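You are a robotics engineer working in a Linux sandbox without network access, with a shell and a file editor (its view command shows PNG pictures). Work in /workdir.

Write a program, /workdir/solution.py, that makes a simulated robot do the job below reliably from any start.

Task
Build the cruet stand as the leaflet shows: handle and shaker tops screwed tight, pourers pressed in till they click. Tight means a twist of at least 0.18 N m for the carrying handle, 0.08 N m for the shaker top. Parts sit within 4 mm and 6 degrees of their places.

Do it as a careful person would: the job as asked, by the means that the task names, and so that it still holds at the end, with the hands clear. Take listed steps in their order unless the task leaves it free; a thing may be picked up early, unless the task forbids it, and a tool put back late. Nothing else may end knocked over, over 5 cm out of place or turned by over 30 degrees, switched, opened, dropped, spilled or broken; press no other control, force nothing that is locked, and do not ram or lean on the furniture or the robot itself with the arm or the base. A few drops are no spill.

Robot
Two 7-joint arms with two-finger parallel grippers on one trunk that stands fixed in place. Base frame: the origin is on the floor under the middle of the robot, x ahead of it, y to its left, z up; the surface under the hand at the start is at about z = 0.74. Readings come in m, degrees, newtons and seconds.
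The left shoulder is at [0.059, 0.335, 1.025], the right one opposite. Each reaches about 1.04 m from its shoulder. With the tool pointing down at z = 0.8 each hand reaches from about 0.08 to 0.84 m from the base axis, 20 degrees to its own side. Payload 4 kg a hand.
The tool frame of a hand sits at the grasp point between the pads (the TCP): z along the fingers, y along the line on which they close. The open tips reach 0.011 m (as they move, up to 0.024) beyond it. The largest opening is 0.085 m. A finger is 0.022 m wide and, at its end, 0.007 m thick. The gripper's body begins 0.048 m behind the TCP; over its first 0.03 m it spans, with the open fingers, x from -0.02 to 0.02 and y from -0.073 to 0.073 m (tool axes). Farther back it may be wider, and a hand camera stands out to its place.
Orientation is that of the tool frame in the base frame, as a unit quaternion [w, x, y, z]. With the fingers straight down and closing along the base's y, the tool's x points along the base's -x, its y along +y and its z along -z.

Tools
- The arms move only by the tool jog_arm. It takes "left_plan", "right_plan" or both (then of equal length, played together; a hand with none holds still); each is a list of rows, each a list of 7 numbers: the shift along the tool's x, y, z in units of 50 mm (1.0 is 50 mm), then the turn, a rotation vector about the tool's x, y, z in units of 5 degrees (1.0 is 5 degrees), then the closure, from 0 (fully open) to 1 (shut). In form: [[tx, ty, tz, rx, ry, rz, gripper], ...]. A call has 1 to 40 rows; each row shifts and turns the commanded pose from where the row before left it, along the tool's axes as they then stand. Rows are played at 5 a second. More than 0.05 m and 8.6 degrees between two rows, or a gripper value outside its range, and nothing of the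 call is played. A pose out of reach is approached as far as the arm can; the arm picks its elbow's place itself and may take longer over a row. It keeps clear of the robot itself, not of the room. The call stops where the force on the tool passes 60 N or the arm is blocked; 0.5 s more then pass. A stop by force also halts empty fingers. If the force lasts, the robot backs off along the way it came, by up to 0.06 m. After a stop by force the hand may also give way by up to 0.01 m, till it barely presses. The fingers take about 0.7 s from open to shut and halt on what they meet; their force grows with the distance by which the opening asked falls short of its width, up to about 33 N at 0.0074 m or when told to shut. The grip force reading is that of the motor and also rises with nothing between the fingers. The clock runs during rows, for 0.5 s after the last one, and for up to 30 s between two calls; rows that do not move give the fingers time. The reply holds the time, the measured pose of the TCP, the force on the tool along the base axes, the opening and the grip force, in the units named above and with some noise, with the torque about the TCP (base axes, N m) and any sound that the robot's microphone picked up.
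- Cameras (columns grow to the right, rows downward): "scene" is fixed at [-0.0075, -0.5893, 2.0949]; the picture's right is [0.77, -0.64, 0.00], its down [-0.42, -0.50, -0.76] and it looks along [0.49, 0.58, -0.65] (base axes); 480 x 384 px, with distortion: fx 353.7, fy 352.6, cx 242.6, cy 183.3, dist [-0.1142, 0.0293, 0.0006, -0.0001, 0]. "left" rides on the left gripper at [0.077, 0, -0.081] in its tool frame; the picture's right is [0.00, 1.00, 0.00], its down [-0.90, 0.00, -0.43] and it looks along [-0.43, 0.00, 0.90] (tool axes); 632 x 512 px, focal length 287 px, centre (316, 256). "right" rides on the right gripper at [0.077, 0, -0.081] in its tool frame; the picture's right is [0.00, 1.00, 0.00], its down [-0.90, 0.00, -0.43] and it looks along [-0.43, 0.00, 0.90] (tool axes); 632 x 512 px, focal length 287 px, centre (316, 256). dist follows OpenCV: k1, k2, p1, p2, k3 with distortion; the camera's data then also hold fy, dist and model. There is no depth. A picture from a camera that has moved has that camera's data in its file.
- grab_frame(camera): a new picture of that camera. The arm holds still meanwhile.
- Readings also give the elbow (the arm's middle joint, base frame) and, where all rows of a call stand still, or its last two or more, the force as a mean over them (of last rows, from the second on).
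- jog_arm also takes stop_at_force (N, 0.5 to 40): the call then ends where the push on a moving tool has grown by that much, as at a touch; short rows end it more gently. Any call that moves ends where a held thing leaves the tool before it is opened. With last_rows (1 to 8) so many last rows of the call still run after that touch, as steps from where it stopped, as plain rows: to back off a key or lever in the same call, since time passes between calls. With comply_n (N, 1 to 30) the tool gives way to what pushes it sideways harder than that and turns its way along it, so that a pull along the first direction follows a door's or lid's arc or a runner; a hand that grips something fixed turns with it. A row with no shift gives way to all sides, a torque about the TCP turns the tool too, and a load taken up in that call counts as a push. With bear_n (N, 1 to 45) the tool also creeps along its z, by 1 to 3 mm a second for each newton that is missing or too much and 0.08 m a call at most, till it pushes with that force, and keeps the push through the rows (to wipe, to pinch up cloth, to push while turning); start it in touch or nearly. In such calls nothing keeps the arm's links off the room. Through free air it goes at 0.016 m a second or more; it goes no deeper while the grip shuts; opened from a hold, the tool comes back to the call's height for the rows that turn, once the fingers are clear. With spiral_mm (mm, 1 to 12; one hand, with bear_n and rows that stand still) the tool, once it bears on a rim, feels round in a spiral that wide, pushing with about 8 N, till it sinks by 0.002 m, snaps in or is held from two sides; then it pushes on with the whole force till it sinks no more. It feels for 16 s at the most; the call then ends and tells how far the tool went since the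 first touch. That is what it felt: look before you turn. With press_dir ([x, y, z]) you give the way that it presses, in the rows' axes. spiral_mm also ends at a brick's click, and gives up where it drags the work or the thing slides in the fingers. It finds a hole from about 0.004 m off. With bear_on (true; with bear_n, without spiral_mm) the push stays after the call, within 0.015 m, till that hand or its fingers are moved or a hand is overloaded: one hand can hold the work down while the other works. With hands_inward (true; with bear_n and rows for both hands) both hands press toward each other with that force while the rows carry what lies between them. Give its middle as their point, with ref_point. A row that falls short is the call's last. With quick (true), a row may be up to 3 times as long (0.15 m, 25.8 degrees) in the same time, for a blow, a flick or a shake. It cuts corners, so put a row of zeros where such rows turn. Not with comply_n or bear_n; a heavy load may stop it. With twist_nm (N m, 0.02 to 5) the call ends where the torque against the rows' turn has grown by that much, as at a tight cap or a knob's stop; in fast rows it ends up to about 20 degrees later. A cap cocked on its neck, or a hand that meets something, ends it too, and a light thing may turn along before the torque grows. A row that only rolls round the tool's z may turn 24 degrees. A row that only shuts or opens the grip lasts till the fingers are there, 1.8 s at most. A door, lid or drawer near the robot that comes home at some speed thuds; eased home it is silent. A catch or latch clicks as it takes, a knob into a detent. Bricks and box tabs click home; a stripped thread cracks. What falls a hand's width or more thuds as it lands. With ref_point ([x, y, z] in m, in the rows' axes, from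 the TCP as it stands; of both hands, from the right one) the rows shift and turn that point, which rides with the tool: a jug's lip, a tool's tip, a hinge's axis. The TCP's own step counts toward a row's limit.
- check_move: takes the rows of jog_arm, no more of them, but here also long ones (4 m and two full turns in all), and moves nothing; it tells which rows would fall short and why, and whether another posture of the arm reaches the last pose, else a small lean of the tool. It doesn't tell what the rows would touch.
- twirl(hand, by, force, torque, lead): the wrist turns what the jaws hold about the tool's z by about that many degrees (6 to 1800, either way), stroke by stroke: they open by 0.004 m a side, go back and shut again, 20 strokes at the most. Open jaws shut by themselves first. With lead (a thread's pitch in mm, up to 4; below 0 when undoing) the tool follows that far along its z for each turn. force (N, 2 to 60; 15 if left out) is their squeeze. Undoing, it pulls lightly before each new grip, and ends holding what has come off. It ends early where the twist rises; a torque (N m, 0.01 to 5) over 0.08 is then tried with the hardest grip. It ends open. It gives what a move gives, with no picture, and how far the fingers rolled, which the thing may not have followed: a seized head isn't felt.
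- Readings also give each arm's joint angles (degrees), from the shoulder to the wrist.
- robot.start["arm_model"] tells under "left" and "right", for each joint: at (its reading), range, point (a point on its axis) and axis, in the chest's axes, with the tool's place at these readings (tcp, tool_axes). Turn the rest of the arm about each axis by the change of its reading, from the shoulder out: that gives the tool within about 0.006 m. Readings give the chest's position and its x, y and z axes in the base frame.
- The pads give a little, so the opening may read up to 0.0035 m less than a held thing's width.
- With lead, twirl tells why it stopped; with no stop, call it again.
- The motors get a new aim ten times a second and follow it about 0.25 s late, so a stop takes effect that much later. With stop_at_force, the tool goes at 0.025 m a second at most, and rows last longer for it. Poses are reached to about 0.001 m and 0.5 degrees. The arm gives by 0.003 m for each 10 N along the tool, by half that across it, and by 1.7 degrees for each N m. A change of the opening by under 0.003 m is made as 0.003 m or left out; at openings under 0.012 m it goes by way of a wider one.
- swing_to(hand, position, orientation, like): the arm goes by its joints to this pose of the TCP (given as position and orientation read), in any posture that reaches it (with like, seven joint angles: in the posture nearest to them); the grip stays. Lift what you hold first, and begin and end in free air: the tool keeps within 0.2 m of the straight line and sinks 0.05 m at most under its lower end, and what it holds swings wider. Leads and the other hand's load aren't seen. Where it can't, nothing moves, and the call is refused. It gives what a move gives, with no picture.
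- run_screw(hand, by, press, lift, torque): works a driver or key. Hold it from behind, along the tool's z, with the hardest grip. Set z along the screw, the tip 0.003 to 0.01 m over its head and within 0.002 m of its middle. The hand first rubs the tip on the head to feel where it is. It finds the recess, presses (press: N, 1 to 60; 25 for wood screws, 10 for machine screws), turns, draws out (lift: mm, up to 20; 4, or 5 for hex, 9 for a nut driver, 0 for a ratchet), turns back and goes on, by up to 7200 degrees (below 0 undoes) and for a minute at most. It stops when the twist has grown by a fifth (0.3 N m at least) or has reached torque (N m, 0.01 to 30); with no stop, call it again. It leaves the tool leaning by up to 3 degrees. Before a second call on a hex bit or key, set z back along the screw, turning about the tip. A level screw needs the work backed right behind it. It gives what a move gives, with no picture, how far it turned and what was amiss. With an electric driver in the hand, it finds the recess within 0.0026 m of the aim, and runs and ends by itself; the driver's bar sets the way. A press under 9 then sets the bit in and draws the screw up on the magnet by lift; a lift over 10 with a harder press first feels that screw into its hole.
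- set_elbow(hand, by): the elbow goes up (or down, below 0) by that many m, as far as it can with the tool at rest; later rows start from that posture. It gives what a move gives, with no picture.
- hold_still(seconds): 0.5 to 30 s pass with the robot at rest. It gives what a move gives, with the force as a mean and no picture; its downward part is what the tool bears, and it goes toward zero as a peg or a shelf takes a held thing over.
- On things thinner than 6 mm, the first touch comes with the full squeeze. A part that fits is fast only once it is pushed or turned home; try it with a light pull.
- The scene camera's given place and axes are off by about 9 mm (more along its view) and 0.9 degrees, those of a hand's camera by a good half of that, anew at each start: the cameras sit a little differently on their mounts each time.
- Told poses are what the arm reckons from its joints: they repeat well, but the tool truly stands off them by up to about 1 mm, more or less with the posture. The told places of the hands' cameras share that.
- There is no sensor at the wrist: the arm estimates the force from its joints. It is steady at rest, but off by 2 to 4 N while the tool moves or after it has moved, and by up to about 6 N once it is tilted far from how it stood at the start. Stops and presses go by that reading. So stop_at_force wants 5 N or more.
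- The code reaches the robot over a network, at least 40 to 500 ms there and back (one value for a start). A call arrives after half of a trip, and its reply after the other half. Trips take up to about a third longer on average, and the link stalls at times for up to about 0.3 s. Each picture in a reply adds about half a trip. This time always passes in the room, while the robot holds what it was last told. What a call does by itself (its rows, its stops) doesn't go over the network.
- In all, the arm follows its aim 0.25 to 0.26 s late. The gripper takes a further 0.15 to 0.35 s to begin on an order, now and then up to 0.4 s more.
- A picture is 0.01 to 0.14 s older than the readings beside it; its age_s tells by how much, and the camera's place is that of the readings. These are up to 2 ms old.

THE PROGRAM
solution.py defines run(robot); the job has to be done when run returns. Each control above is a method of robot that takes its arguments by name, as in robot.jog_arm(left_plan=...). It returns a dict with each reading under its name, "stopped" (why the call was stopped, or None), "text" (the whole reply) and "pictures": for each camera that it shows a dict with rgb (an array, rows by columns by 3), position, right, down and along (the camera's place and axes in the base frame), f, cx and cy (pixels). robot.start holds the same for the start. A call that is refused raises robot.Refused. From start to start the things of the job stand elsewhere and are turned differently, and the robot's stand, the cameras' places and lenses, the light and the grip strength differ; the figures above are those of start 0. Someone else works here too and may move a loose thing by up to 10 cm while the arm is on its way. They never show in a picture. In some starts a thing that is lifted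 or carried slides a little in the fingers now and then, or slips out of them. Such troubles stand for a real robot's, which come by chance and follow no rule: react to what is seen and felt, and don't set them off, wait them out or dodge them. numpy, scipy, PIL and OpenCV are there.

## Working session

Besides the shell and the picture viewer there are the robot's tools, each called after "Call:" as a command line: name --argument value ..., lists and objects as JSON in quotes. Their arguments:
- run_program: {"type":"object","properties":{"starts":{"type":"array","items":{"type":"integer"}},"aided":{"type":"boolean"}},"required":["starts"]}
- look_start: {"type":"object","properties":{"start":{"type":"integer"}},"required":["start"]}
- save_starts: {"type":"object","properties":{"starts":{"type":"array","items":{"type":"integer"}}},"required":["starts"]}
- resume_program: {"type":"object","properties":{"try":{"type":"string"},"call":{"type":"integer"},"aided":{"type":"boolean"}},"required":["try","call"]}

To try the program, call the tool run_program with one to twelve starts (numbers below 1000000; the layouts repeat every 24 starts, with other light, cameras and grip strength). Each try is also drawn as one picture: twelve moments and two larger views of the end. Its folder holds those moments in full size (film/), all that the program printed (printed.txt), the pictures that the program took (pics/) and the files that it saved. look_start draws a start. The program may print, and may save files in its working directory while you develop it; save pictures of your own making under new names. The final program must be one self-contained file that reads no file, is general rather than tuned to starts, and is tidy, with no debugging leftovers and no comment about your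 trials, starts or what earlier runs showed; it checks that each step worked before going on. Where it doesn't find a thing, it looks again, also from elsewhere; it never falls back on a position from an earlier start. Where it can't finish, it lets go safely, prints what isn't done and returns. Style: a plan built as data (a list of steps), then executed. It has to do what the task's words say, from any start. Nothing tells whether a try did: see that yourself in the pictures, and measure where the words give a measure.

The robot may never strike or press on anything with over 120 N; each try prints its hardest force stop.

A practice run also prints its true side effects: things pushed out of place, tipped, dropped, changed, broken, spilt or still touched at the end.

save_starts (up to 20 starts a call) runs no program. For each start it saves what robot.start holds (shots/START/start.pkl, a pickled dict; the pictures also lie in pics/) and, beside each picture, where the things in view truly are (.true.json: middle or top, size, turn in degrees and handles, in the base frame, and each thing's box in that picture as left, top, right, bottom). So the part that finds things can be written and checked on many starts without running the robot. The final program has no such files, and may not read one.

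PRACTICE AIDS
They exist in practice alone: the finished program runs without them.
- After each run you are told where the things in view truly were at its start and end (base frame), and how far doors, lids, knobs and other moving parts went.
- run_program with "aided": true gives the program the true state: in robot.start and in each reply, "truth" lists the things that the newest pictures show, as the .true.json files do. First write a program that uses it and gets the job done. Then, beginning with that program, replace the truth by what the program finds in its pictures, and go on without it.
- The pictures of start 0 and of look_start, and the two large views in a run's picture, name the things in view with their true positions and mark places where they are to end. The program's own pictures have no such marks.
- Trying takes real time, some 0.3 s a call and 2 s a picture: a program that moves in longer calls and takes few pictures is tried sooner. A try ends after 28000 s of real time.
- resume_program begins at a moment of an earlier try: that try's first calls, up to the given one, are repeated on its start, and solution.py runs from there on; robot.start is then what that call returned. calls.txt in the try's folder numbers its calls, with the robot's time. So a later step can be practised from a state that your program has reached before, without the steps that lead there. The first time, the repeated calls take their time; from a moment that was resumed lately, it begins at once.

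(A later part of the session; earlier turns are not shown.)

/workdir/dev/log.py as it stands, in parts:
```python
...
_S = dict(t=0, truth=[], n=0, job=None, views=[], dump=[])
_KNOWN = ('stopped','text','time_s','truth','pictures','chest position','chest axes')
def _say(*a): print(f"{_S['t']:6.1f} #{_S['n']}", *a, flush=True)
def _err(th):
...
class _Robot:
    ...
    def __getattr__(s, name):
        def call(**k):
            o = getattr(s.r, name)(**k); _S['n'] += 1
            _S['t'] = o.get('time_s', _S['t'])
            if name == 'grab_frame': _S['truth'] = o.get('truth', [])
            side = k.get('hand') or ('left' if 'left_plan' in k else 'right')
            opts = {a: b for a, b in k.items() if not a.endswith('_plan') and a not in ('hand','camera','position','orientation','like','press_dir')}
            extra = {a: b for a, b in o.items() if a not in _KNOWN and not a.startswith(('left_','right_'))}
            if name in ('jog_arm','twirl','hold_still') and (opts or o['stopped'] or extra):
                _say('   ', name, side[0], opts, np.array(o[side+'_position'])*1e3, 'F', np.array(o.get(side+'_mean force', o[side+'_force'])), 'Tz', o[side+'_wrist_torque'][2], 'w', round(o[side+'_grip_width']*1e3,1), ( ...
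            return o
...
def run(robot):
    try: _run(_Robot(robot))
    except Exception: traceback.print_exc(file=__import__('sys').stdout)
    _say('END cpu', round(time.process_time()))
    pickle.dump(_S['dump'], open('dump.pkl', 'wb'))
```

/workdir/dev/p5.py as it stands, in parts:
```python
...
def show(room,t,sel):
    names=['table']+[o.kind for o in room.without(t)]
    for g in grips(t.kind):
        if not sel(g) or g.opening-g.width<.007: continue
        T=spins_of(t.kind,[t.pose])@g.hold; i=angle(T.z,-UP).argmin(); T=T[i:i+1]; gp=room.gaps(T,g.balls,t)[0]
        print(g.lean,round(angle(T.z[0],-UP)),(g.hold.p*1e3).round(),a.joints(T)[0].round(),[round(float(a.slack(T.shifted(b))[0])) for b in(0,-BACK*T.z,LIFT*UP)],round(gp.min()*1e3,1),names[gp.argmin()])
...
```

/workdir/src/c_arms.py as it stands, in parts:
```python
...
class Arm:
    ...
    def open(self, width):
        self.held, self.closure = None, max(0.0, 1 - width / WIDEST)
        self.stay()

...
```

Call:
run_program --starts '[7,23,5,22]' --aided true

```text
start 7: the program ran to its end; ended at 666 s after 356 calls; force stops 0; side effects: none; picture: runs/018_start7/film.png
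truly, at the start (base frame, m): cruet stand middle [0.592, -0.093, 0.774], turned -142.0 degrees; holed rail middle [0.545, 0.13, 0.774], turned -90.0 degrees; green oil cruet middle [0.711, -0.41, 0.806], turned 128.0 degrees; brown vinegar cruet middle [0.689, -0.525, 0.763], turned 179.0 degrees; white salt shaker middle [0.694, -0.201, 0.756], turned 176.0 degrees; black pepper shaker middle [0.6, -0.285, 0.783], turned -90.0 degrees; blue toothpick pot middle [0.636, -0.373, 0.783], turned -42.0 degrees; carrying handle middle [0.655, 0.07, 0.821], turned -90.0 degrees; pourer middle [0.655, 0.19, 0.772], turned -90.0 degrees; pourer middle [0.655, 0.13, 0.772], turned -90.0 degrees; shaker top middle [0.537, -0.279, 0.758], turned -180.0 degrees; shaker top middle [0.566, -0.357, 0.758], turned 117.0 degrees; white cruet board middle [0.6, -0.35, 0.745], turned -90.0 degrees; red drying board middle [0.6, 0.13, 0.756], turned -90.0 degrees; blue saucer middle [0.52, -0.7, 0.758], turned -90.0 degrees
truly, at the end (base frame, m): cruet stand middle [0.381, -0.05, 0.774], turned 179.0 degrees; holed rail middle [0.38, -0.051, 0.788], turned 179.0 degrees; green oil cruet middle [0.426, -0.079, 0.812], turned -131.0 degrees; brown vinegar cruet middle [0.331, -0.076, 0.812], turned 23.0 degrees; white salt shaker middle [0.694, -0.201, 0.756], turned 176.0 degrees; black pepper shaker middle [0.6, -0.285, 0.783], turned -90.0 degrees; blue toothpick pot middle [0.636, -0.373, 0.783], turned -42.0 degrees; carrying handle middle [0.38, -0.076, 0.855], turned -99.0 degrees; pourer middle [0.331, -0.076, 0.882], turned -141.0 degrees; shaker top middle [0.537, -0.279, 0.758], turned -180.0 degrees; shaker top middle [0.566, -0.357, 0.758], turned 117.0 degrees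; cruet stand leaflet middle [0.873, -0.033, 0.873], turned -91.0 degrees; white cruet board middle [0.6, -0.35, 0.745], turned -90.0 degrees; red drying board middle [0.6, 0.13, 0.756], turned -90.0 degrees
e tool's z of": [110.0, -300.0]}
 657.4 #349     jog_arm l {} [ 349.2  449.4 1051.6] F [0.8 0.6 0.2] Tz -0.15 w 20.3  {"left joints allow a turn about the tool's z of": [90.0, -250.0]}
 658.5 #350     jog_arm r {} [ 303.7 -431.7 1050.5] F [ 0.9 -1.7  2. ] Tz -0.11 w 20.3  {"right joints allow a turn about the tool's z of": [310.0, -40.0]}
 662.1 #351     jog_arm r {} [ 599.  -157.5 1050.2] F [0.3 1.  0.3] Tz 0.15 w 20.3  {"right joints allow a turn about the tool's z of": [260.0, -110.0]}
 663.6 #352     jog_arm r {} [ 647.6 -140.3  857.9] F [ 1.5 -1.3  1.5] Tz -0.1 w 20.3  {"right joints allow a turn about the tool's z of": [260.0, -120.0]}
 664.8 #353     jog_arm r {} [ 647.6 -140.4  856.9] F [ 1.6 -0.9  1.5] Tz 0.05 w 43.2  {"right joints allow a turn about the tool's z of": [260.0, -120.0]}
 665.9 #355     jog_arm r {} [ 695.2 -162.9  821.8] F [-0.9  0.   2.6] Tz 0.21 w 43.2  {"right joints allow a turn about the tool's z of": [250.0, -110.0]}
 665.9 #356   confirm salt shaker [354, 356] True [1.13, 1.1, 1.08, 1.06] moved [-0.7 -1.1  2. ] err [-0.7 -1.9  0.1] tilt 91/90
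 665.9 #356 TROUBLE the right arm finds no clear way
Traceback (most recent call last):
  File "solution.py", line 1566, in run
    try: _run(_Robot(robot))
         ~~~~^^^^^^^^^^^^^^^
  File "solution.py", line 1496, in run
    action(job, name)
    ~~~~~~^^^^^^^^^^^
  File "solution.py", line 1560, in g
    _say('STEP', action.__name__, *a, 'cpu', round(time.process_time())); return action(job, *a)
                                                                                 ~~~~~~^^^^^^^^^
  File "solution.py", line 1407, in set_in
    if not any(self.transfer(thing, name) for _ in range(8)):
           ~~~^^^^^^^^^^^^^^^^^^^^^^^^^^^^^^^^^^^^^^^^^^^^^^
  File "solution.py", line 1407, in <genexpr>
    if not any(self.transfer(thing, name) for _ in range(8)):
               ~~~~~~~~~~~~~^^^^^^^^^^^^^
  File "solution.py", line 1341, in transfer
    way = self.home_in(thing, make_plan)
  File "solution.py", line 1532, in g
    r = f(*a, **k)
  File "solution.py", line 1280, in home_in
    self.travel(arm, self.beside(arm, hover, -hover.z))
    ~~~~~~~~~~~^^^^^^^^^^^^^^^^^^^^^^^^^^^^^^^^^^^^^^^^
  File "solution.py", line 1169, in travel
    self.travel(other, other.rest)
    ~~~~~~~~~~~^^^^^^^^^^^^^^^^^^^
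  File "solution.py", line 1172, in travel
    raise Trouble(f"the {arm.side} arm finds no clear way")
<run_path>.Trouble: the right arm finds no clear way
 665.9 #356 END cpu 48

start 23: the program ran to its end; ended at 754 s after 402 calls; force stops 0; side effects: none; picture: runs/018_start23/film.png
truly, at the start (base frame, m): cruet stand middle [0.675, 0.067, 0.774], turned 180.0 degrees; holed rail middle [0.595, 0.28, 0.774], turned -90.0 degrees; green oil cruet middle [0.844, -0.266, 0.762], turned 93.0 degrees; brown vinegar cruet middle [0.763, -0.169, 0.806], turned -40.0 degrees; white salt shaker middle [0.552, -0.178, 0.783], turned 68.0 degrees; black pepper shaker middle [0.687, -0.143, 0.783], turned -136.0 degrees; blue toothpick pot middle [0.65, -0.2, 0.783], turned -90.0 degrees; carrying handle middle [0.705, 0.22, 0.821], turned -90.0 degrees; pourer middle [0.73, 0.165, 0.75], turned 66.0 degrees; pourer middle [0.705, 0.28, 0.772], turned -90.0 degrees; shaker top middle [0.604, -0.188, 0.758], turned -18.0 degrees; shaker top middle [0.575, -0.24, 0.758], turned -90.0 degrees; white cruet board middle [0.65, -0.2, 0.745], turned -90.0 degrees; red drying board middle [0.65, 0.28, 0.756], turned -90.0 degrees
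truly, at the end (base frame, m): cruet stand middle [0.42, 0.0, 0.774], turned 178.0 degrees; holed rail middle [0.419, 0.001, 0.788], turned 178.0 degrees; green oil cruet middle [0.466, -0.027, 0.812], turned -150.0 degrees; brown vinegar cruet middle [0.37, -0.025, 0.812], turned -40.0 degrees; white salt shaker middle [0.552, -0.178, 0.783], turned 68.0 degrees; black pepper shaker middle [0.687, -0.143, 0.783], turned -136.0 degrees; blue toothpick pot middle [0.65, -0.2, 0.783], turned -90.0 degrees; carrying handle middle [0.419, -0.026, 0.855], turned -98.0 degrees; pourer middle [0.419, 0.319, 0.75], turned 179.0 degrees; shaker top middle [0.604, -0.188, 0.758], turned -18.0 degrees; shaker top middle [0.575, -0.24, 0.758], turned -90.0 degrees; red drying board middle [0.65, 0.28, 0.756], turned -90.0 degrees; blue saucer middle [0.57, -0.55, 0.758], turned -90.0 degrees; red napkin middle [0.418, -0.727, 0.768], its own corners [[0.397, -0.697, 0.741], [0.416, -0.851, 0.741], [0.514, -0.663, 0.767], [0.432, -0.578, 0.749]], 21% lying open; cake box middle [0.63, 0.263, 0.566], turned 0.0 degrees; white serving board middle [0.665, -0.55, 0.745], turned -90.0 degrees
truly, parts that move: cake box back wall turns from 90 (shut) to 0 (open) degrees: -0 at the start, -0 to -0 on the way, -0 at the end; cake box lid turns from 90 (shut) to 0 (open) degrees: 0 at the start, 0 to 0 on the way, 0 at the end; cake box left lid wing turns from 90 (shut) to 0 (open) degrees: 0 at the start, 0 to 0 on the way, 0 at the end; cake box right lid wing turns from 90 (shut) to 0 (open) degrees: 0 at the start, 0 to 0 on the way, 0 at the end
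out the tool's z of": [340.0, -150.0], 'stopped in row 3 (left hand)': "the force on the tool changed by as much as was asked; the commanded pose now lies on the row's line, as far along as the tool got"}
 744.5 #398   put: off [-0.3 -0.2 -0. ]
 745.8 #399     jog_arm l {} [419.4 326.8 770.8] F [ 0.1  0.6 -0.2] Tz -0.18 w 31.7  {"left joints allow a turn about the tool's z of": [340.0, -150.0]}
 747.5 #400     jog_arm l {} [419.6 326.7 830.9] F [-0.6 -1.7 -0.1] Tz -0.15 w 31.7  {"left joints allow a turn about the tool's z of": [330.0, -150.0]}
 749.1 #401     jog_arm l {} [419.9 326.3 930.1] F [-1.4 -0.9 -0.2] Tz 0.02 w 31.7  {"left joints allow a turn about the tool's z of": [340.0, -160.0]}
 754.3 #402     jog_arm l {} [376.4 277.5 930.4] F [-0.1 -0.7  1.4] Tz -0.12 w 31.7  {'left hand out of reach, approached as far as the arm can': 'row 21 (row 21: joint 6, 7 at its end (1 is at the shoulder); short by 0.004 m and 8.0 degrees)', "left joints allow a turn about the tool's z of": [360.0, 0.0]}
 754.3 #402 TROUBLE the left arm fell short: None
Traceback (most recent call last):
  File "solution.py", line 1566, in run
    try: _run(_Robot(robot))
         ~~~~^^^^^^^^^^^^^^^
  File "solution.py", line 1496, in run
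    action(job, name)
    ~~~~~~^^^^^^^^^^^
  File "solution.py", line 1560, in g
    _say('STEP', action.__name__, *a, 'cpu', round(time.process_time())); return action(job, *a)
                                                                                 ~~~~~~^^^^^^^^^
  File "solution.py", line 1407, in set_in
    if not any(self.transfer(thing, name) for _ in range(8)):
           ~~~^^^^^^^^^^^^^^^^^^^^^^^^^^^^^^^^^^^^^^^^^^^^^^
  File "solution.py", line 1407, in <genexpr>
    if not any(self.transfer(thing, name) for _ in range(8)):
               ~~~~~~~~~~~~~^^^^^^^^^^^^^
  File "solution.py", line 1341, in transfer
    way = self.home_in(thing, make_plan)
  File "solution.py", line 1532, in g
    r = f(*a, **k)
  File "solution.py", line 1280, in home_in
    self.travel(arm, self.beside(arm, hover, -hover.z))
    ~~~~~~~~~~~^^^^^^^^^^^^^^^^^^^^^^^^^^^^^^^^^^^^^^^^
  File "solution.py", line 1176, in travel
    self.go(arm, pose, stride=0.03 if arm.held else 0.045, extra_turns=turns)
    ~~~~~~~^^^^^^^^^^^^^^^^^^^^^^^^^^^^^^^^^^^^^^^^^^^^^^^^^^^^^^^^^^^^^^^^^^
  File "solution.py", line 1164, in go
    raise Trouble(f"the {arm.side} arm fell short: {stopped}")
<run_path>.Trouble: the left arm fell short: None
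 754.3 #402 END cpu 49

start 5: the program ran to its end; ended at 369 s after 239 calls; force stops 0; side effects: none; picture: runs/018_start5/film.png
truly, at the start (base frame, m): cruet stand middle [0.634, -0.054, 0.774], turned -86.0 degrees; holed rail middle [0.595, 0.18, 0.774], turned -90.0 degrees; green oil cruet middle [0.749, -0.336, 0.806], turned -66.0 degrees; brown vinegar cruet middle [0.673, -0.13, 0.779], turned 9.0 degrees; white salt shaker middle [0.65, -0.365, 0.783], turned -90.0 degrees; black pepper shaker middle [0.566, -0.317, 0.783], turned -116.0 degrees; blue toothpick pot middle [0.681, -0.291, 0.783], turned -156.0 degrees; carrying handle middle [0.725, 0.129, 0.772], turned 134.0 degrees; pourer middle [0.64, 0.069, 0.75], turned -65.0 degrees; pourer middle [0.701, 0.071, 0.75], turned 82.0 degrees; shaker top middle [0.575, -0.26, 0.758], turned -90.0 degrees; shaker top middle [0.567, -0.205, 0.758], turned -136.0 degrees; white cruet board middle [0.65, -0.3, 0.745], turned -90.0 degrees; red drying board middle [0.65, 0.18, 0.756], turned -90.0 degrees; blue saucer middle [0.57, -0.65, 0.758], turned -90.0 degrees; glass holder middle [0.69, -0.647, 0.775], turned -90.0 degrees
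truly, at the end (base frame, m): cruet stand middle [0.421, 0.0, 0.774], turned 180.0 degrees; holed rail middle [0.422, 0.0, 0.788], turned 180.0 degrees; green oil cruet middle [0.749, -0.336, 0.806], turned -66.0 degrees; brown vinegar cruet middle [0.421, -0.238, 0.796], turned -171.0 degrees; white salt shaker middle [0.65, -0.365, 0.783], turned -90.0 degrees; black pepper shaker middle [0.566, -0.317, 0.783], turned -116.0 degrees; blue toothpick pot middle [0.681, -0.291, 0.783], turned -156.0 degrees; carrying handle middle [0.449, -0.085, 0.781], turned 103.0 degrees; pourer middle [0.64, 0.069, 0.75], turned -65.0 degrees; pourer middle [0.701, 0.071, 0.75], turned 82.0 degrees; shaker top middle [0.575, -0.26, 0.758], turned -90.0 degrees; shaker top middle [0.567, -0.205, 0.758], turned -136.0 degrees; red drying board middle [0.65, 0.18, 0.756], turned -90.0 degrees
ed [0. 0. 0.] err [-28.1  59.3  79.3] tilt 0/119
 348.8 #225   SEARCH handle [ 0.4 -0.   0.9]
 350.0 #226     jog_arm r {} [ 421.   -26.5 1020.8] F [-0.6 -0.4 -0.4] Tz 0.01 w 40.3  {"right joints allow a turn about the tool's z of": [230.0, -170.0]}
 354.8 #227     jog_arm r {} [ 364.2 -123.3 1019.7] F [-0.6  2.3  1.1] Tz -0.08 w 40.3  {"right joints allow a turn about the tool's z of": [30.0, -360.0]}
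 358.5 #229     jog_arm r {} [ 519.3  -82.4 1020.4] F [-0.6  0.9  0.9] Tz 0.17 w 40.3  {"right joints allow a turn about the tool's z of": [150.0, -230.0]}
 359.4 #231     jog_arm r {} [ 519.3  -82.3 1049.3] F [-0.9  2.  -1. ] Tz 0.17 w 40.3  {"right joints allow a turn about the tool's z of": [140.0, -230.0]}
 361.5 #232     jog_arm r {} [ 466.3    0.3 1049.8] F [-0.4  0.6  0.5] Tz 0.15 w 40.3  {"right joints allow a turn about the tool's z of": [200.0, -190.0]}
 364.6 #234     jog_arm r {} [ 363.8   73.3 1050.1] F [-1.2  0.3 -0.8] Tz 0.16 w 40.3  {"right joints allow a turn about the tool's z of": [280.0, -130.0]}
 365.4 #235     jog_arm r {} [ 364.5   72.5 1020.8] F [-2.2 -0.1  0.3] Tz 0.25 w 40.3  {"right joints allow a turn about the tool's z of": [280.0, -130.0]}
 366.2 #237     jog_arm r {} [ 364.5   72.  1054.1] F [-2.3  0.4 -1.2] Tz 0.07 w 40.3  {"right joints allow a turn about the tool's z of": [280.0, -130.0]}
 368.8 #238     jog_arm r {} [ 443.2  -24.9 1056.2] F [0.  0.2 0.6] Tz 0.01 w 40.3  {"right joints allow a turn about the tool's z of": [340.0, -40.0]}
 368.8 #239   found [444.6 -84.  773.5] [ 0.6 -0.7 -0.3]
 368.8 #239 TROUBLE no way to get at the handle
Traceback (most recent call last):
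  File "solution.py", line 1566, in run
    try: _run(_Robot(robot))
         ~~~~^^^^^^^^^^^^^^^
  File "solution.py", line 1496, in run
    action(job, name)
    ~~~~~~^^^^^^^^^^^
  File "solution.py", line 1560, in g
    _say('STEP', action.__name__, *a, 'cpu', round(time.process_time())); return action(job, *a)
                                                                                 ~~~~~~^^^^^^^^^
  File "solution.py", line 1424, in screw_handle
    arm = self.hover_over(handle, grip)
  File "solution.py", line 1419, in hover_over
    return self.home_in(thing, make_plan).arm
           ~~~~~~~~~~~~^^^^^^^^^^^^^^^^^^
  File "solution.py", line 1532, in g
    r = f(*a, **k)
  File "solution.py", line 1277, in home_in
    raise Trouble(f"no way to get at the {thing.kind}")
<run_path>.Trouble: no way to get at the handle
 368.8 #239 END cpu 47

start 22: the program ran to its end; ended at 677 s after 364 calls; force stops 0; side effects: cruet vinegar is still touched; picture: runs/018_start22/film.png
truly, at the start (base frame, m): cruet stand middle [0.719, 0.105, 0.774], turned -78.0 degrees; holed rail middle [0.647, 0.328, 0.774], turned -97.0 degrees; green oil cruet middle [0.89, -0.3, 0.762], turned -90.0 degrees; brown vinegar cruet middle [0.896, -0.06, 0.762], turned 89.0 degrees; white salt shaker middle [0.7, -0.215, 0.783], turned -90.0 degrees; black pepper shaker middle [0.72, -0.081, 0.783], turned 11.0 degrees; blue toothpick pot middle [0.61, -0.083, 0.783], turned 54.0 degrees; carrying handle middle [0.754, 0.273, 0.772], turned 141.0 degrees; pourer middle [0.764, 0.373, 0.772], turned -97.0 degrees; pourer middle [0.756, 0.314, 0.772], turned -97.0 degrees; shaker top middle [0.638, -0.133, 0.758], turned -179.0 degrees; shaker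 top middle [0.756, -0.201, 0.758], turned 98.0 degrees; white cruet board middle [0.7, -0.15, 0.745], turned -90.0 degrees; red drying board middle [0.702, 0.321, 0.756], turned -97.0 degrees; blue saucer middle [0.62, -0.5, 0.758], turned -90.0 degrees
truly, at the end (base frame, m): cruet stand middle [0.421, 0.0, 0.774], turned 179.0 degrees; holed rail middle [0.421, 0.0, 0.788], turned 179.0 degrees; green oil cruet middle [0.468, -0.028, 0.812], turned -53.0 degrees; brown vinegar cruet middle [0.372, -0.024, 0.812], turned 172.0 degrees; white salt shaker middle [0.7, -0.215, 0.783], turned -90.0 degrees; black pepper shaker middle [0.72, -0.081, 0.783], turned 11.0 degrees; blue toothpick pot middle [0.61, -0.083, 0.783], turned 54.0 degrees; carrying handle middle [0.421, -0.026, 0.855], turned 62.0 degrees; pourer middle [0.764, 0.373, 0.772], turned -97.0 degrees; pourer middle [0.756, 0.314, 0.772], turned -97.0 degrees; shaker top middle [0.638, -0.133, 0.758], turned -179.0 degrees; shaker top middle [0.756, -0.201, 0.758], turned 98.0 degrees; white cruet board middle [0.7, -0.15, 0.745], turned -90.0 degrees; red napkin middle [0.468, -0.677, 0.768], its own corners [[0.447, -0.647, 0.741], [0.466, -0.801, 0.741], [0.564, -0.613, 0.767], [0.482, -0.528, 0.749]], 21% lying open; blue saucer middle [0.62, -0.5, 0.758], turned -90.0 degrees
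52.5 #360     jog_arm l {} [373.  -27.4 909.3] F [-0.2  0.2  0.6] Tz -0.12 w 20.4  {"left joints allow a turn about the tool's z of": [110.0, -340.0]}
 653.3 #361     jog_arm l {} [373.3 -26.1 907.8] F [-0.2  0.9  0.9] Tz -0.09 w 20.4  {"left joints allow a turn about the tool's z of": [110.0, -350.0]}
 658.2 #362     jog_arm l {'stop_at_force': 6} [372.9 -25.8 873.1] F [-2.3  1.1  1.5] Tz 0.0 w 20.4  as was asked; the commanded pose now lies on the row's line, as far along as the tool got {"left joints allow a turn about the tool's z of": [110.0, -340.0], 'stopped in row 22 (left hand)': "the force on the tool changed by as much as was asked; the commanded pose now lies on the row's line, as far along as the tool got"}
 659.4 #363     jog_arm l {'stop_at_force': 6} [372.9 -25.9 873.1] F [-1.7  1.1  1.2] Tz 0.03 w 20.4  as was asked; the commanded pose now lies on the row's line, as far along as the tool got {"left joints allow a turn about the tool's z of": [110.0, -340.0], 'stopped in row 3 (left hand)': "the force on the tool changed by as much as was asked; the commanded pose now lies on the row's line, as far along as the tool got"}
 676.6 #364     jog_arm l {'bear_n': 10, 'spiral_mm': 4} [372.4 -25.7 872.7] F [-1.8 -0.1  8.1] Tz -0.15 w 20.4  {"left joints allow a turn about the tool's z of": [110.0, -340.0], 'the left tool went since the first touch': [-0.0008, 0.0005, -0.0004]}
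 676.6 #364 TROUBLE it does not go in
Traceback (most recent call last):
  File "solution.py", line 1566, in run
    try: _run(_Robot(robot))
         ~~~~^^^^^^^^^^^^^^^
  File "solution.py", line 1496, in run
    action(job, name)
    ~~~~~~^^^^^^^^^^^
  File "solution.py", line 1560, in g
    _say('STEP', action.__name__, *a, 'cpu', round(time.process_time())); return action(job, *a)
                                                                                 ~~~~~~^^^^^^^^^
  File "solution.py", line 1407, in set_in
    if not any(self.transfer(thing, name) for _ in range(8)):
           ~~~^^^^^^^^^^^^^^^^^^^^^^^^^^^^^^^^^^^^^^^^^^^^^^
  File "solution.py", line 1407, in <genexpr>
    if not any(self.transfer(thing, name) for _ in range(8)):
               ~~~~~~~~~~~~~^^^^^^^^^^^^^
  File "solution.py", line 1350, in transfer
    self.put(arm, way)
    ~~~~~~~~^^^^^^^^^^
  File "solution.py", line 1532, in g
    r = f(*a, **k)
  File "solution.py", line 1375, in put
    raise Trouble("it does not go in")
<run_path>.Trouble: it does not go in
 676.6 #364 END cpu 50
```

```bash
cd /workdir && python3 - <<'E'
import re
s=open('dev/log.py').read()
s=s.replace("extra = {a: b for a, b in o.items() if a not in _KNOWN and not a.startswith(('left_','right_'))}",
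"extra = {a[-40:]: (b if not isinstance(b,str) else b[:110]) for a, b in o.items() if a not in _KNOWN and not a.startswith(('left_','right_','stopped in')) and 'joints allow' not in a}")
s=s.replace("(o['stopped'] or '')[-90:]","_short(o['stopped'])")
s=s.replace("def _say(","def _short(t): return '' if not t else 'TOUCH' if 'changed by as much as was asked' in t else t[-130:]\ndef _say(")
s=s.replace("    pickle.dump(_S['dump']","    pickle.dump(_S['dump']")
s=s.replace("    _say('END cpu', round(time.process_time()))","    _say('END cpu', round(time.process_time()))\n    print('.\\n'*1100)")
open('dev/log.py','w').write(s)
E
cat > dev/show.sh <<'E'
#!/bin/bash
# show.sh run start [from-pattern]
f=/workdir/runs/$1_start$2/printed.txt
grep -v '^\.$' $f | grep -v 'jog_arm . {} .*joints allow[^,]*, [^,]*$' | sed -e 's/{"[a-z]* joints allow[^]]*\]//' -e 's/as was asked; the commanded.*/TOUCH/' | grep -v '^  File\|^    [a-z~^]\|^      *[~^]' | cut -c1-230
E
chmod +x dev/show.sh; dev/show.sh 018 7
```

```text
  68.7 #42 stock [('red board', 599, 129, ''), ('white board', 600, -351, ''), ('leaflet', 854, -34, ''), ('rail', 544, 129, ''), ('stand', 591, -93, ''), ('oil cruet', 711, -412, ''), ('vinegar cruet', 689, -529, 'L'), ('pot', 63
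  68.7 #42 STEP draw_near stand cpu 32
 106.6 #48   confirm stand [46, 48] True [1.32, 1.42] moved [ 0.8 -1.3 -0.8] err [-0.2 -0.9 -1. ] tilt 0/0 dyaw 0.3
 106.6 #48  way stand right w25/35 a0 lean 0 cost 1.3 -> U [380. -50. 740.]
 112.5 #52     jog_arm r {'stop_at_force': 8} [ 609.  -113.5  788.7] F [0.5 0.  0.6] Tz 0.13 w 35.3  }
 119.6 #59   in hand stand 59 [1.28, 1.3] was err [-0.2 -0.3 -1.5] tilt 0/0 dyaw 0.2 now err [-0.8 -0.4 -2.4] tilt 0/0 dyaw -0.4 J [ 39.  32.   0. 111.  -0.  38. -39.] [ 64.  35.  36. 112. -30.  43.  -9.]
 125.1 #63     jog_arm r {'stop_at_force': 6} [380.1 -75.8 787.8] F [ 0.1 -1.8 -3.8] Tz 0.12 w 25.9  TOUCH
 126.3 #64     jog_arm r {'stop_at_force': 6} [380.3 -76.  787.8] F [ 0.5 -1.1 -5.4] Tz 0.14 w 25.9  TOUCH
 126.3 #64   put: off [-0.8  0.2 -2. ]
 141.1 #77   confirm stand [70, 74, 77] True [1.19, 1.21] moved [ 0.9 -0.9 -0.1] err [-0.9 -0.7 -0.1] tilt 0/0 dyaw 0.1
 141.1 #77 STEP set_in rail cpu 35
 154.7 #85   confirm rail [83, 85] True [1.83, 1.83] moved [ 0.   0.4 -0. ] err [-0.5 -0.3 -0.6] tilt 0/0 dyaw -0.1
 154.7 #85  way rail left w48/68 a0 lean 0 cost 1.3 -> rail [380.1 -50.7 783.9]
 160.3 #89     jog_arm l {'stop_at_force': 8} [569.7 130.2 791.4] F [ 0.3 -1.   0.7] Tz -0.34 w 68.4  }
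 171.2 #98   in hand rail 98 [1.46, 1.46] was err [-0.6 -0.1 -0.4] tilt 0/0 dyaw 0.2 now err [-0.7 -0.  -0.6] tilt 0/0 dyaw 0.3 J [52. 38.  0. 87.  0. 55. 37.] [49. 38. -4. 87.  3. 55. 36.]
 171.2 #98   confirm stand [96, 98] True [1.06, 1.09] moved [-1.8 -0.1 -0. ] err [-2.7 -0.7 -0.1] tilt 0/0 dyaw 0.3
 176.1 #102     jog_arm l {'stop_at_force': 6} [378.9 -77.4 830.5] F [0.5 1.3 0.7] Tz -0.16 w 46.8  TOUCH
 177.3 #103     jog_arm l {'stop_at_force': 6} [378.8 -77.4 830.5] F [0.3 1.2 0.8] Tz -0.2 w 46.8  TOUCH
 181.6 #104     jog_arm l {'bear_n': 10, 'spiral_mm': 4} [380.1 -76.6 806.5] F [-0.4  2.3  4.7] Tz -0.03 w 46.8 ank and bears again, or is held from two sides; the commanded pose is now the measured one , 'the left tool went since
 181.6 #104   put: off [-0.3  0.2 -0.5]
 184.6 #106 STEP set_in handle cpu 36
 193.2 #112   confirm handle [110, 112] True [1.3, 1.32] moved [-0.3  0.7  0. ] err [-0.6 -0.1  0.3] tilt 0/0
 193.2 #112  way handle left w30/40 a0 lean 0 cost 0.8 -> handle [378.5 -76.7 796.9]
 198.9 #116     jog_arm l {'stop_at_force': 8} [654.2  70.1 885.2] F [-0.4  0.5  0. ] Tz -0.18 w 40.0  }
 208.8 #125   in hand handle 125 [1.03, 1.04] was err [-0.3 -0.5 -0.6] tilt 0/0 now err [-0.4 -0.5 -0.7] tilt 0/0 J [53. 32.  0. 78.  0. 70. -8.] [54. 32.  4. 78. -2. 71. -5.]
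 208.8 #125   confirm rail [123, 125] True [1.64, 1.65] moved [ 1.1 -0.8 -0.2] err [-0.5 -1.5 -0.3] tilt 0/0 dyaw 0.3
 215.1 #129     jog_arm l {'stop_at_force': 6} [380.7 -76.6 923.4] F [0.3 1.8 0.5] Tz -0.03 w 30.1  TOUCH
 216.4 #130     jog_arm l {'stop_at_force': 6} [380.7 -76.6 923.4] F [0.3 1.5 0.5] Tz -0.04 w 30.1  TOUCH
 216.4 #130   put: off [ 2.  -0.7 -0.3]
 219.4 #132 STEP screw_handle handle cpu 38
 231.6 #141   confirm handle [139, 141] True [1.05, 1.06] moved [ 0.3  0.8 -0. ] err [-1.1 -0.8  0.2] tilt 0/0
 231.6 #141  way handle right w30/40 a0 lean 0 cost 0.0 -> None None
 237.2 #145     jog_arm r {'stop_at_force': 8} [379.6 -77.1 923.8] F [-0.1 -0.1 -0.2] Tz 0.07 w 40.3  }
 307.2 #148     twirl r {'by': 1800, 'force': 30, 'torque': 0.28, 'lead': 1.25} [380.9 -76.4 919.7] F [ 0.5 -0.  -0.2] Tz 0.06 w 44.8  {'fingers rolled': 950.0, 'strokes': 6}
 362.1 #149     twirl r {'by': 1800, 'force': 30, 'torque': 0.28, 'lead': 1.25} [380.4 -76.3 918.1] F [ 0.1  0.3 -0.6] Tz -0.03 w 44.5 the twist at the wrist rose to the torque asked for {'fingers rolled': 476.0, 'strokes': 5}
 365.0 #151 STEP set_in oil cruet cpu 38
 372.3 #157   confirm oil cruet [155, 157] True [1.45, 1.47] moved [-0.6  1.8 -0. ] err [-0.1  0.1 -0.7] tilt 0/0
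 372.3 #157  way oil cruet right w21/31 a10 lean 10 cost 1.2 -> oil cruet [427.6 -77.2 755.7]
 378.4 #161     jog_arm r {'stop_at_force': 8} [ 709.5 -412.1  864. ] F [-0.1 -0.1  0.7] Tz 0.18 w 31.1  }
 388.9 #170   in hand oil cruet 170 [1.54, 1.53] was err [ 0.   0.6 -0.3] tilt 0/0 now err [-0.6  0.9  0.1] tilt 0/0 J [ 29.  28.   0.  91.  -9.  67. -55.] [ 49.  30.  32.  92. -24.  71. -40.]
 388.9 #170   confirm rail [168, 170] True [1.01, 1.0] moved [ 0.3  0.8 -0.1] err [-0.3  0.3 -0.3] tilt 0/0 dyaw -0.0
 397.7 #174     jog_arm r {'stop_at_force': 6} [430.3 -79.2 871.3] F [-0.4  0.1  0.3] Tz 0.2 w 21.6  TOUCH
 399.0 #175     jog_arm r {'stop_at_force': 6} [430.3 -79.1 871.3] F [ 0.2 -1.  -0.3] Tz 0.12 w 21.6  TOUCH
 399.0 #175   put: off [-0.5  0.1 -0.1]
 401.7 #177 STEP set_in vinegar cruet cpu 40
 411.5 #184   confirm vinegar cruet [182, 184] True [1.21, 1.21, 1.21, 1.16] moved [-0.1 -0.  -0.5] err [-0.3 -3.8 -2.2] tilt 92/90
 411.5 #184  way vinegar cruet right w46/56 a90 lean 1 cost 6.6 -> L [420. 296. 763.]
 417.5 #188     jog_arm r {'stop_at_force': 8} [ 687.9 -517.9  770.4] F [-0.7 -1.4  1.7] Tz 0.1 w 56.0  }
 431.4 #196   in hand vinegar cruet 196 [1.03, 1.06] was err [ 0.3 -4.  -2.7] tilt 90/88 now err [ 0.2 -4.6 -1.8] tilt 90/88 J [59. 66.  0. 39. -0. 75. 32.] [60. 65.  8. 41. -8. 75. 35.]
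 436.6 #200     jog_arm r {'stop_at_force': 6} [420.1 252.  771.6] F [ 1.2 -1.7  0.9] Tz -0.01 w 45.2  TOUCH
 438.1 #201     jog_arm r {'stop_at_force': 6} [420.  252.3 771.6] F [ 1.  -2.2  1.1] Tz -0.04 w 45.2  TOUCH
 438.1 #201   put: off [ 0.1  0.7 -0.1]
 457.4 #212   confirm vinegar cruet [210, 212] True [1.53, 1.53, 1.54] moved [0.2 4.8 0.2] err [-0.6  0.6  0. ] tilt 90/90
 457.4 #212  way vinegar cruet left w46/56 a45 lean 45 cost 4.7 -> U [420. 320. 740.]
 463.5 #216     jog_arm l {'stop_at_force': 8} [420.1 250.5 769.5] F [-0.4  2.   1.2] Tz -0.15 w 56.9  }
 474.6 #223   in hand vinegar cruet 223 [0.27, 1.59] was err [ 0.7 -2.  -0.6] tilt 0/0 now err [-0.4  2.5 -0.1] tilt 3/0 J [  29.   47.    0.  101.   33.   70. -156.] [  61.   59.   55.  102.   -8.   62. -114.]
 479.5 #227     jog_arm l {'stop_at_force': 6} [423.1 308.8 792.3] F [-2.2  1.1  2.1] Tz -0.44 w 45.5  TOUCH
 480.7 #228     jog_arm l {'stop_at_force': 6} [423.1 308.4 792.3] F [-2.3  0.2  2.8] Tz -0.3 w 45.5  TOUCH
 480.7 #228   put: off [ 0.2 -0.1  0.5]
 495.6 #236   confirm vinegar cruet [234, 236] True [0.53, 1.59] moved [ 0.  -6.1 -0.7] err [-0.8 -1.3 -0.2] tilt 0/0
 495.6 #236  way vinegar cruet left w21/31 a0 lean 0 cost 0.6 -> vinegar cruet [331.3 -75.9 755.7]
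 501.5 #240     jog_arm l {'stop_at_force': 8} [420.3 313.6 856.7] F [ 0.9 -0.2  0.4] Tz -0.14 w 31.7  }
 511.9 #249   in hand vinegar cruet 249 [1.49, 1.57] was err [-1.5 -0.7 -0.5] tilt 0/0 now err [-1.5 -0.8 -0.4] tilt 0/0 J [ 57.  30.   0.  87.  -0.  64. 108.] [ 50.  30.  -9.  87.   5.  64. 105.]
 511.9 #249   confirm rail [247, 249] True [0.98, 0.96] moved [-0.4 -0.7 -0.1] err [-0.6 -0.4 -0.4] tilt 0/0 dyaw 0.1
 520.6 #253     jog_arm l {'stop_at_force': 6} [331.  -77.4 872.3] F [-0.3 -0.6  1.3] Tz -0.12 w 21.6  TOUCH
 522.0 #254     jog_arm l {'stop_at_force': 6} [331.5 -76.4 872.2] F [-0.2 -0.2  2. ] Tz -0.13 w 21.6  TOUCH
 522.0 #254   put: off [ 0.9 -0.7  0.3]
 524.7 #256 STEP set_in oil pourer cpu 44
 531.8 #263   confirm pourer [261, 263] True [1.41, 1.41] moved [-0.1  0.3 -0. ] err [-0.5 -0.7 -0.3] tilt 0/0
 531.8 #263  way pourer left w21/31 a0 lean 0 cost 1.5 -> oil pourer [426.9 -78.2 859.6]
 537.5 #267     jog_arm l {'stop_at_force': 8} [654.7 189.2 784.4] F [-0.4  0.3  0.9] Tz -0.18 w 31.7  }
 547.7 #276   in hand pourer 276 [1.28, 1.22] was err [-1.1 -1.1  0.2] tilt 0/0 now err [-0.8 -1.   0.4] tilt 0/0 J [ 49.  37.   0.  73.   0.  70. 116.] [ 43.  38.  -9.  73.   6.  70. 112.]
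 547.7 #276   confirm oil cruet [274, 276] True [1.59, 1.59] moved [ 0.2 -0.  -0. ] err [-0.9 -0.2 -0.4] tilt 0/0
 553.6 #280     jog_arm l {'stop_at_force': 6} [427.1 -78.6 895.4] F [-0.7  2.8  4.9] Tz -0.35 w 20.9  }
 553.6 #280   put: off [ 0.5 -0.3 -2.3]
 556.3 #282 STEP press_pourer oil pourer cpu 45
 569.3 #291   confirm pourer [289, 291] True [1.12, 1.11] moved [-0.6  0.6 -0. ] err [-1.5  0.4  2.6] tilt 0/0
 569.3 #291  way pourer right w8/20 a0 lean 0 cost 0.0 -> None None
 575.3 #295     jog_arm r {'stop_at_force': 8} [426.4 -76.7 914.5] F [-1.  -0.7  1.6] Tz 0.24 w 20.3  }
 581.9 #299     jog_arm r {'stop_at_force': 40} [429.5 -76.7 907.7] F [-2.3 -0.9  5.9] Tz -0.03 w 7.2  TOUCH
 585.8 #302 STEP set_in vinegar pourer cpu 46
 598.9 #311   confirm pourer [309, 311] True [1.49, 1.48] moved [-0.4  0.2  0. ] err [-0.7 -0.7 -0.3] tilt 0/0
 598.9 #311  way pourer left w21/31 a0 lean 0 cost 1.6 -> vinegar pourer [331.  -76.6 859.6]
 604.8 #315     jog_arm l {'stop_at_force': 8} [654.7 129.8 784.8] F [-0.4  0.3  0.6] Tz -0.25 w 31.7  }
 615.5 #324   in hand pourer 324 [0.88, 0.91] was err [-0.5 -0.6 -0.4] tilt 0/1 now err [-0.8 -0.8 -0.1] tilt 0/1 J [ 57.  30.   0.  87.   0.  63. -72.] [ 64.  30.  12.  88.  -6.  64. -66.]
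 615.5 #324   confirm vinegar cruet [322, 324] True [1.47, 1.49] moved [ 1. -0. -0.] err [-0.  -0.7 -0.4] tilt 0/0
 621.3 #328     jog_arm l {'stop_at_force': 6} [332.2 -76.3 895.1] F [-0.2  0.5  5.1] Tz -0.2 w 20.9  }
 621.3 #328   put: off [ 0.8  0.  -2.5]
 624.5 #330 STEP press_pourer vinegar pourer cpu 47
 634.2 #336   confirm pourer [334, 336] True [1.43, 1.45] moved [-0.9 -0.2 -0. ] err [-0.9 -0.8  2.6] tilt 0/0
 634.2 #336  way pourer left w8/20 a0 lean 0 cost 0.1 -> None None
 640.6 #340     jog_arm l {'stop_at_force': 8} [331.2 -77.9 913.9] F [-0.8  0.9 -0.3] Tz -0.27 w 19.6  }
 647.5 #344     jog_arm l {'stop_at_force': 40} [332.6 -80.1 907.5] F [-0.8  2.6  4.6] Tz -0.15 w 7.2  TOUCH
 651.6 #347 STEP set_in salt shaker cpu 47
 665.9 #356   confirm salt shaker [354, 356] True [1.13, 1.1, 1.08, 1.06] moved [-0.7 -1.1  2. ] err [-0.7 -1.9  0.1] tilt 91/90
 665.9 #356 TROUBLE the right arm finds no clear way
Traceback (most recent call last):
<run_path>.Trouble: the right arm finds no clear way
 665.9 #356 END cpu 48
```

```bash
cd /workdir && grep -n -i "sound\|click\|heard" runs/018_start*/printed.txt | cut -c1-400 | head; ls runs/018_start7; sed -n '280,282p;296,302p' runs/018_start7/calls.txt | cut -c1-400; grep '#299\|#300\|#298\|#280' runs/018_start7/printed.txt
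```

```text
runs/018_start23/printed.txt:310: 629.2 #314     jog_arm r {'stop_at_force': 40} [469.5 -25.6 907.7] F [-1.2 -0.8  2.8] Tz 0.09 w 7.2  as was asked; the commanded pose now lies on the row's line, as far along as the tool got {"right joints allow a turn about the tool's z of": [340.0, -110.0], 'heard': 'snap', 'stopped in row 17 (right hand)': "the force on the tool changed by as much as was asked;
runs/018_start7/printed.txt:296: 581.9 #299     jog_arm r {'stop_at_force': 40} [429.5 -76.7 907.7] F [-2.3 -0.9  5.9] Tz -0.03 w 7.2  as was asked; the commanded pose now lies on the row's line, as far along as the tool got {"right joints allow a turn about the tool's z of": [350.0, -120.0], 'heard': 'snap', 'stopped in row 16 (right hand)': "the force on the tool changed by as much as was asked;
runs/018_start7/printed.txt:344: 647.5 #344     jog_arm l {'stop_at_force': 40} [332.6 -80.1 907.5] F [-0.8  2.6  4.6] Tz -0.15 w 7.2  as was asked; the commanded pose now lies on the row's line, as far along as the tool got {"left joints allow a turn about the tool's z of": [120.0, -320.0], 'heard': 'snap', 'stopped in row 18 (left hand)': "the force on the tool changed by as much as was asked; t
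calls.txt
dump.pkl
film
film.png
pics
printed.txt
solution.py
280 553.6 s jog_arm
281 554.7 s jog_arm
282 556.3 s jog_arm
296 576.1 s jog_arm
297 576.9 s jog_arm
298 578.1 s jog_arm
299 581.9 s jog_arm
300 583.0 s jog_arm
301 584.1 s jog_arm
302 585.8 s jog_arm
 553.6 #280     jog_arm l {'stop_at_force': 6} [427.1 -78.6 895.4] F [-0.7  2.8  4.9] Tz -0.35 w 20.9  {"left joints allow a turn about the tool's z of": [100.0, -330.0]}
 553.6 #280   put: off [ 0.5 -0.3 -2.3]
 578.1 #298     jog_arm r {} [426.5 -77.9 913.3] F [-0.4 -0.8  0.6] Tz 0.14 w 8.8  {"right joints allow a turn about the tool's z of": [350.0, -120.0]}
 581.9 #299     jog_arm r {'stop_at_force': 40} [429.5 -76.7 907.7] F [-2.3 -0.9  5.9] Tz -0.03 w 7.2  as was asked; the commanded pose now lies on the row's line, as far along as the tool got {"right joints allow a turn about the tool's z of": [350.0, -120.0], 'heard': 'snap', 'stopped in row 16 (right hand)': "the force on the tool changed by as much as was asked; the commanded pose now lies on the row's line, as far along as the tool got"}
 583.0 #300     jog_arm r {} [426.6 -77.  910.9] F [-0.7 -0.3 -2.6] Tz -0.11 w 7.2  {"right joints allow a turn about the tool's z of": [350.0, -120.0]}
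```

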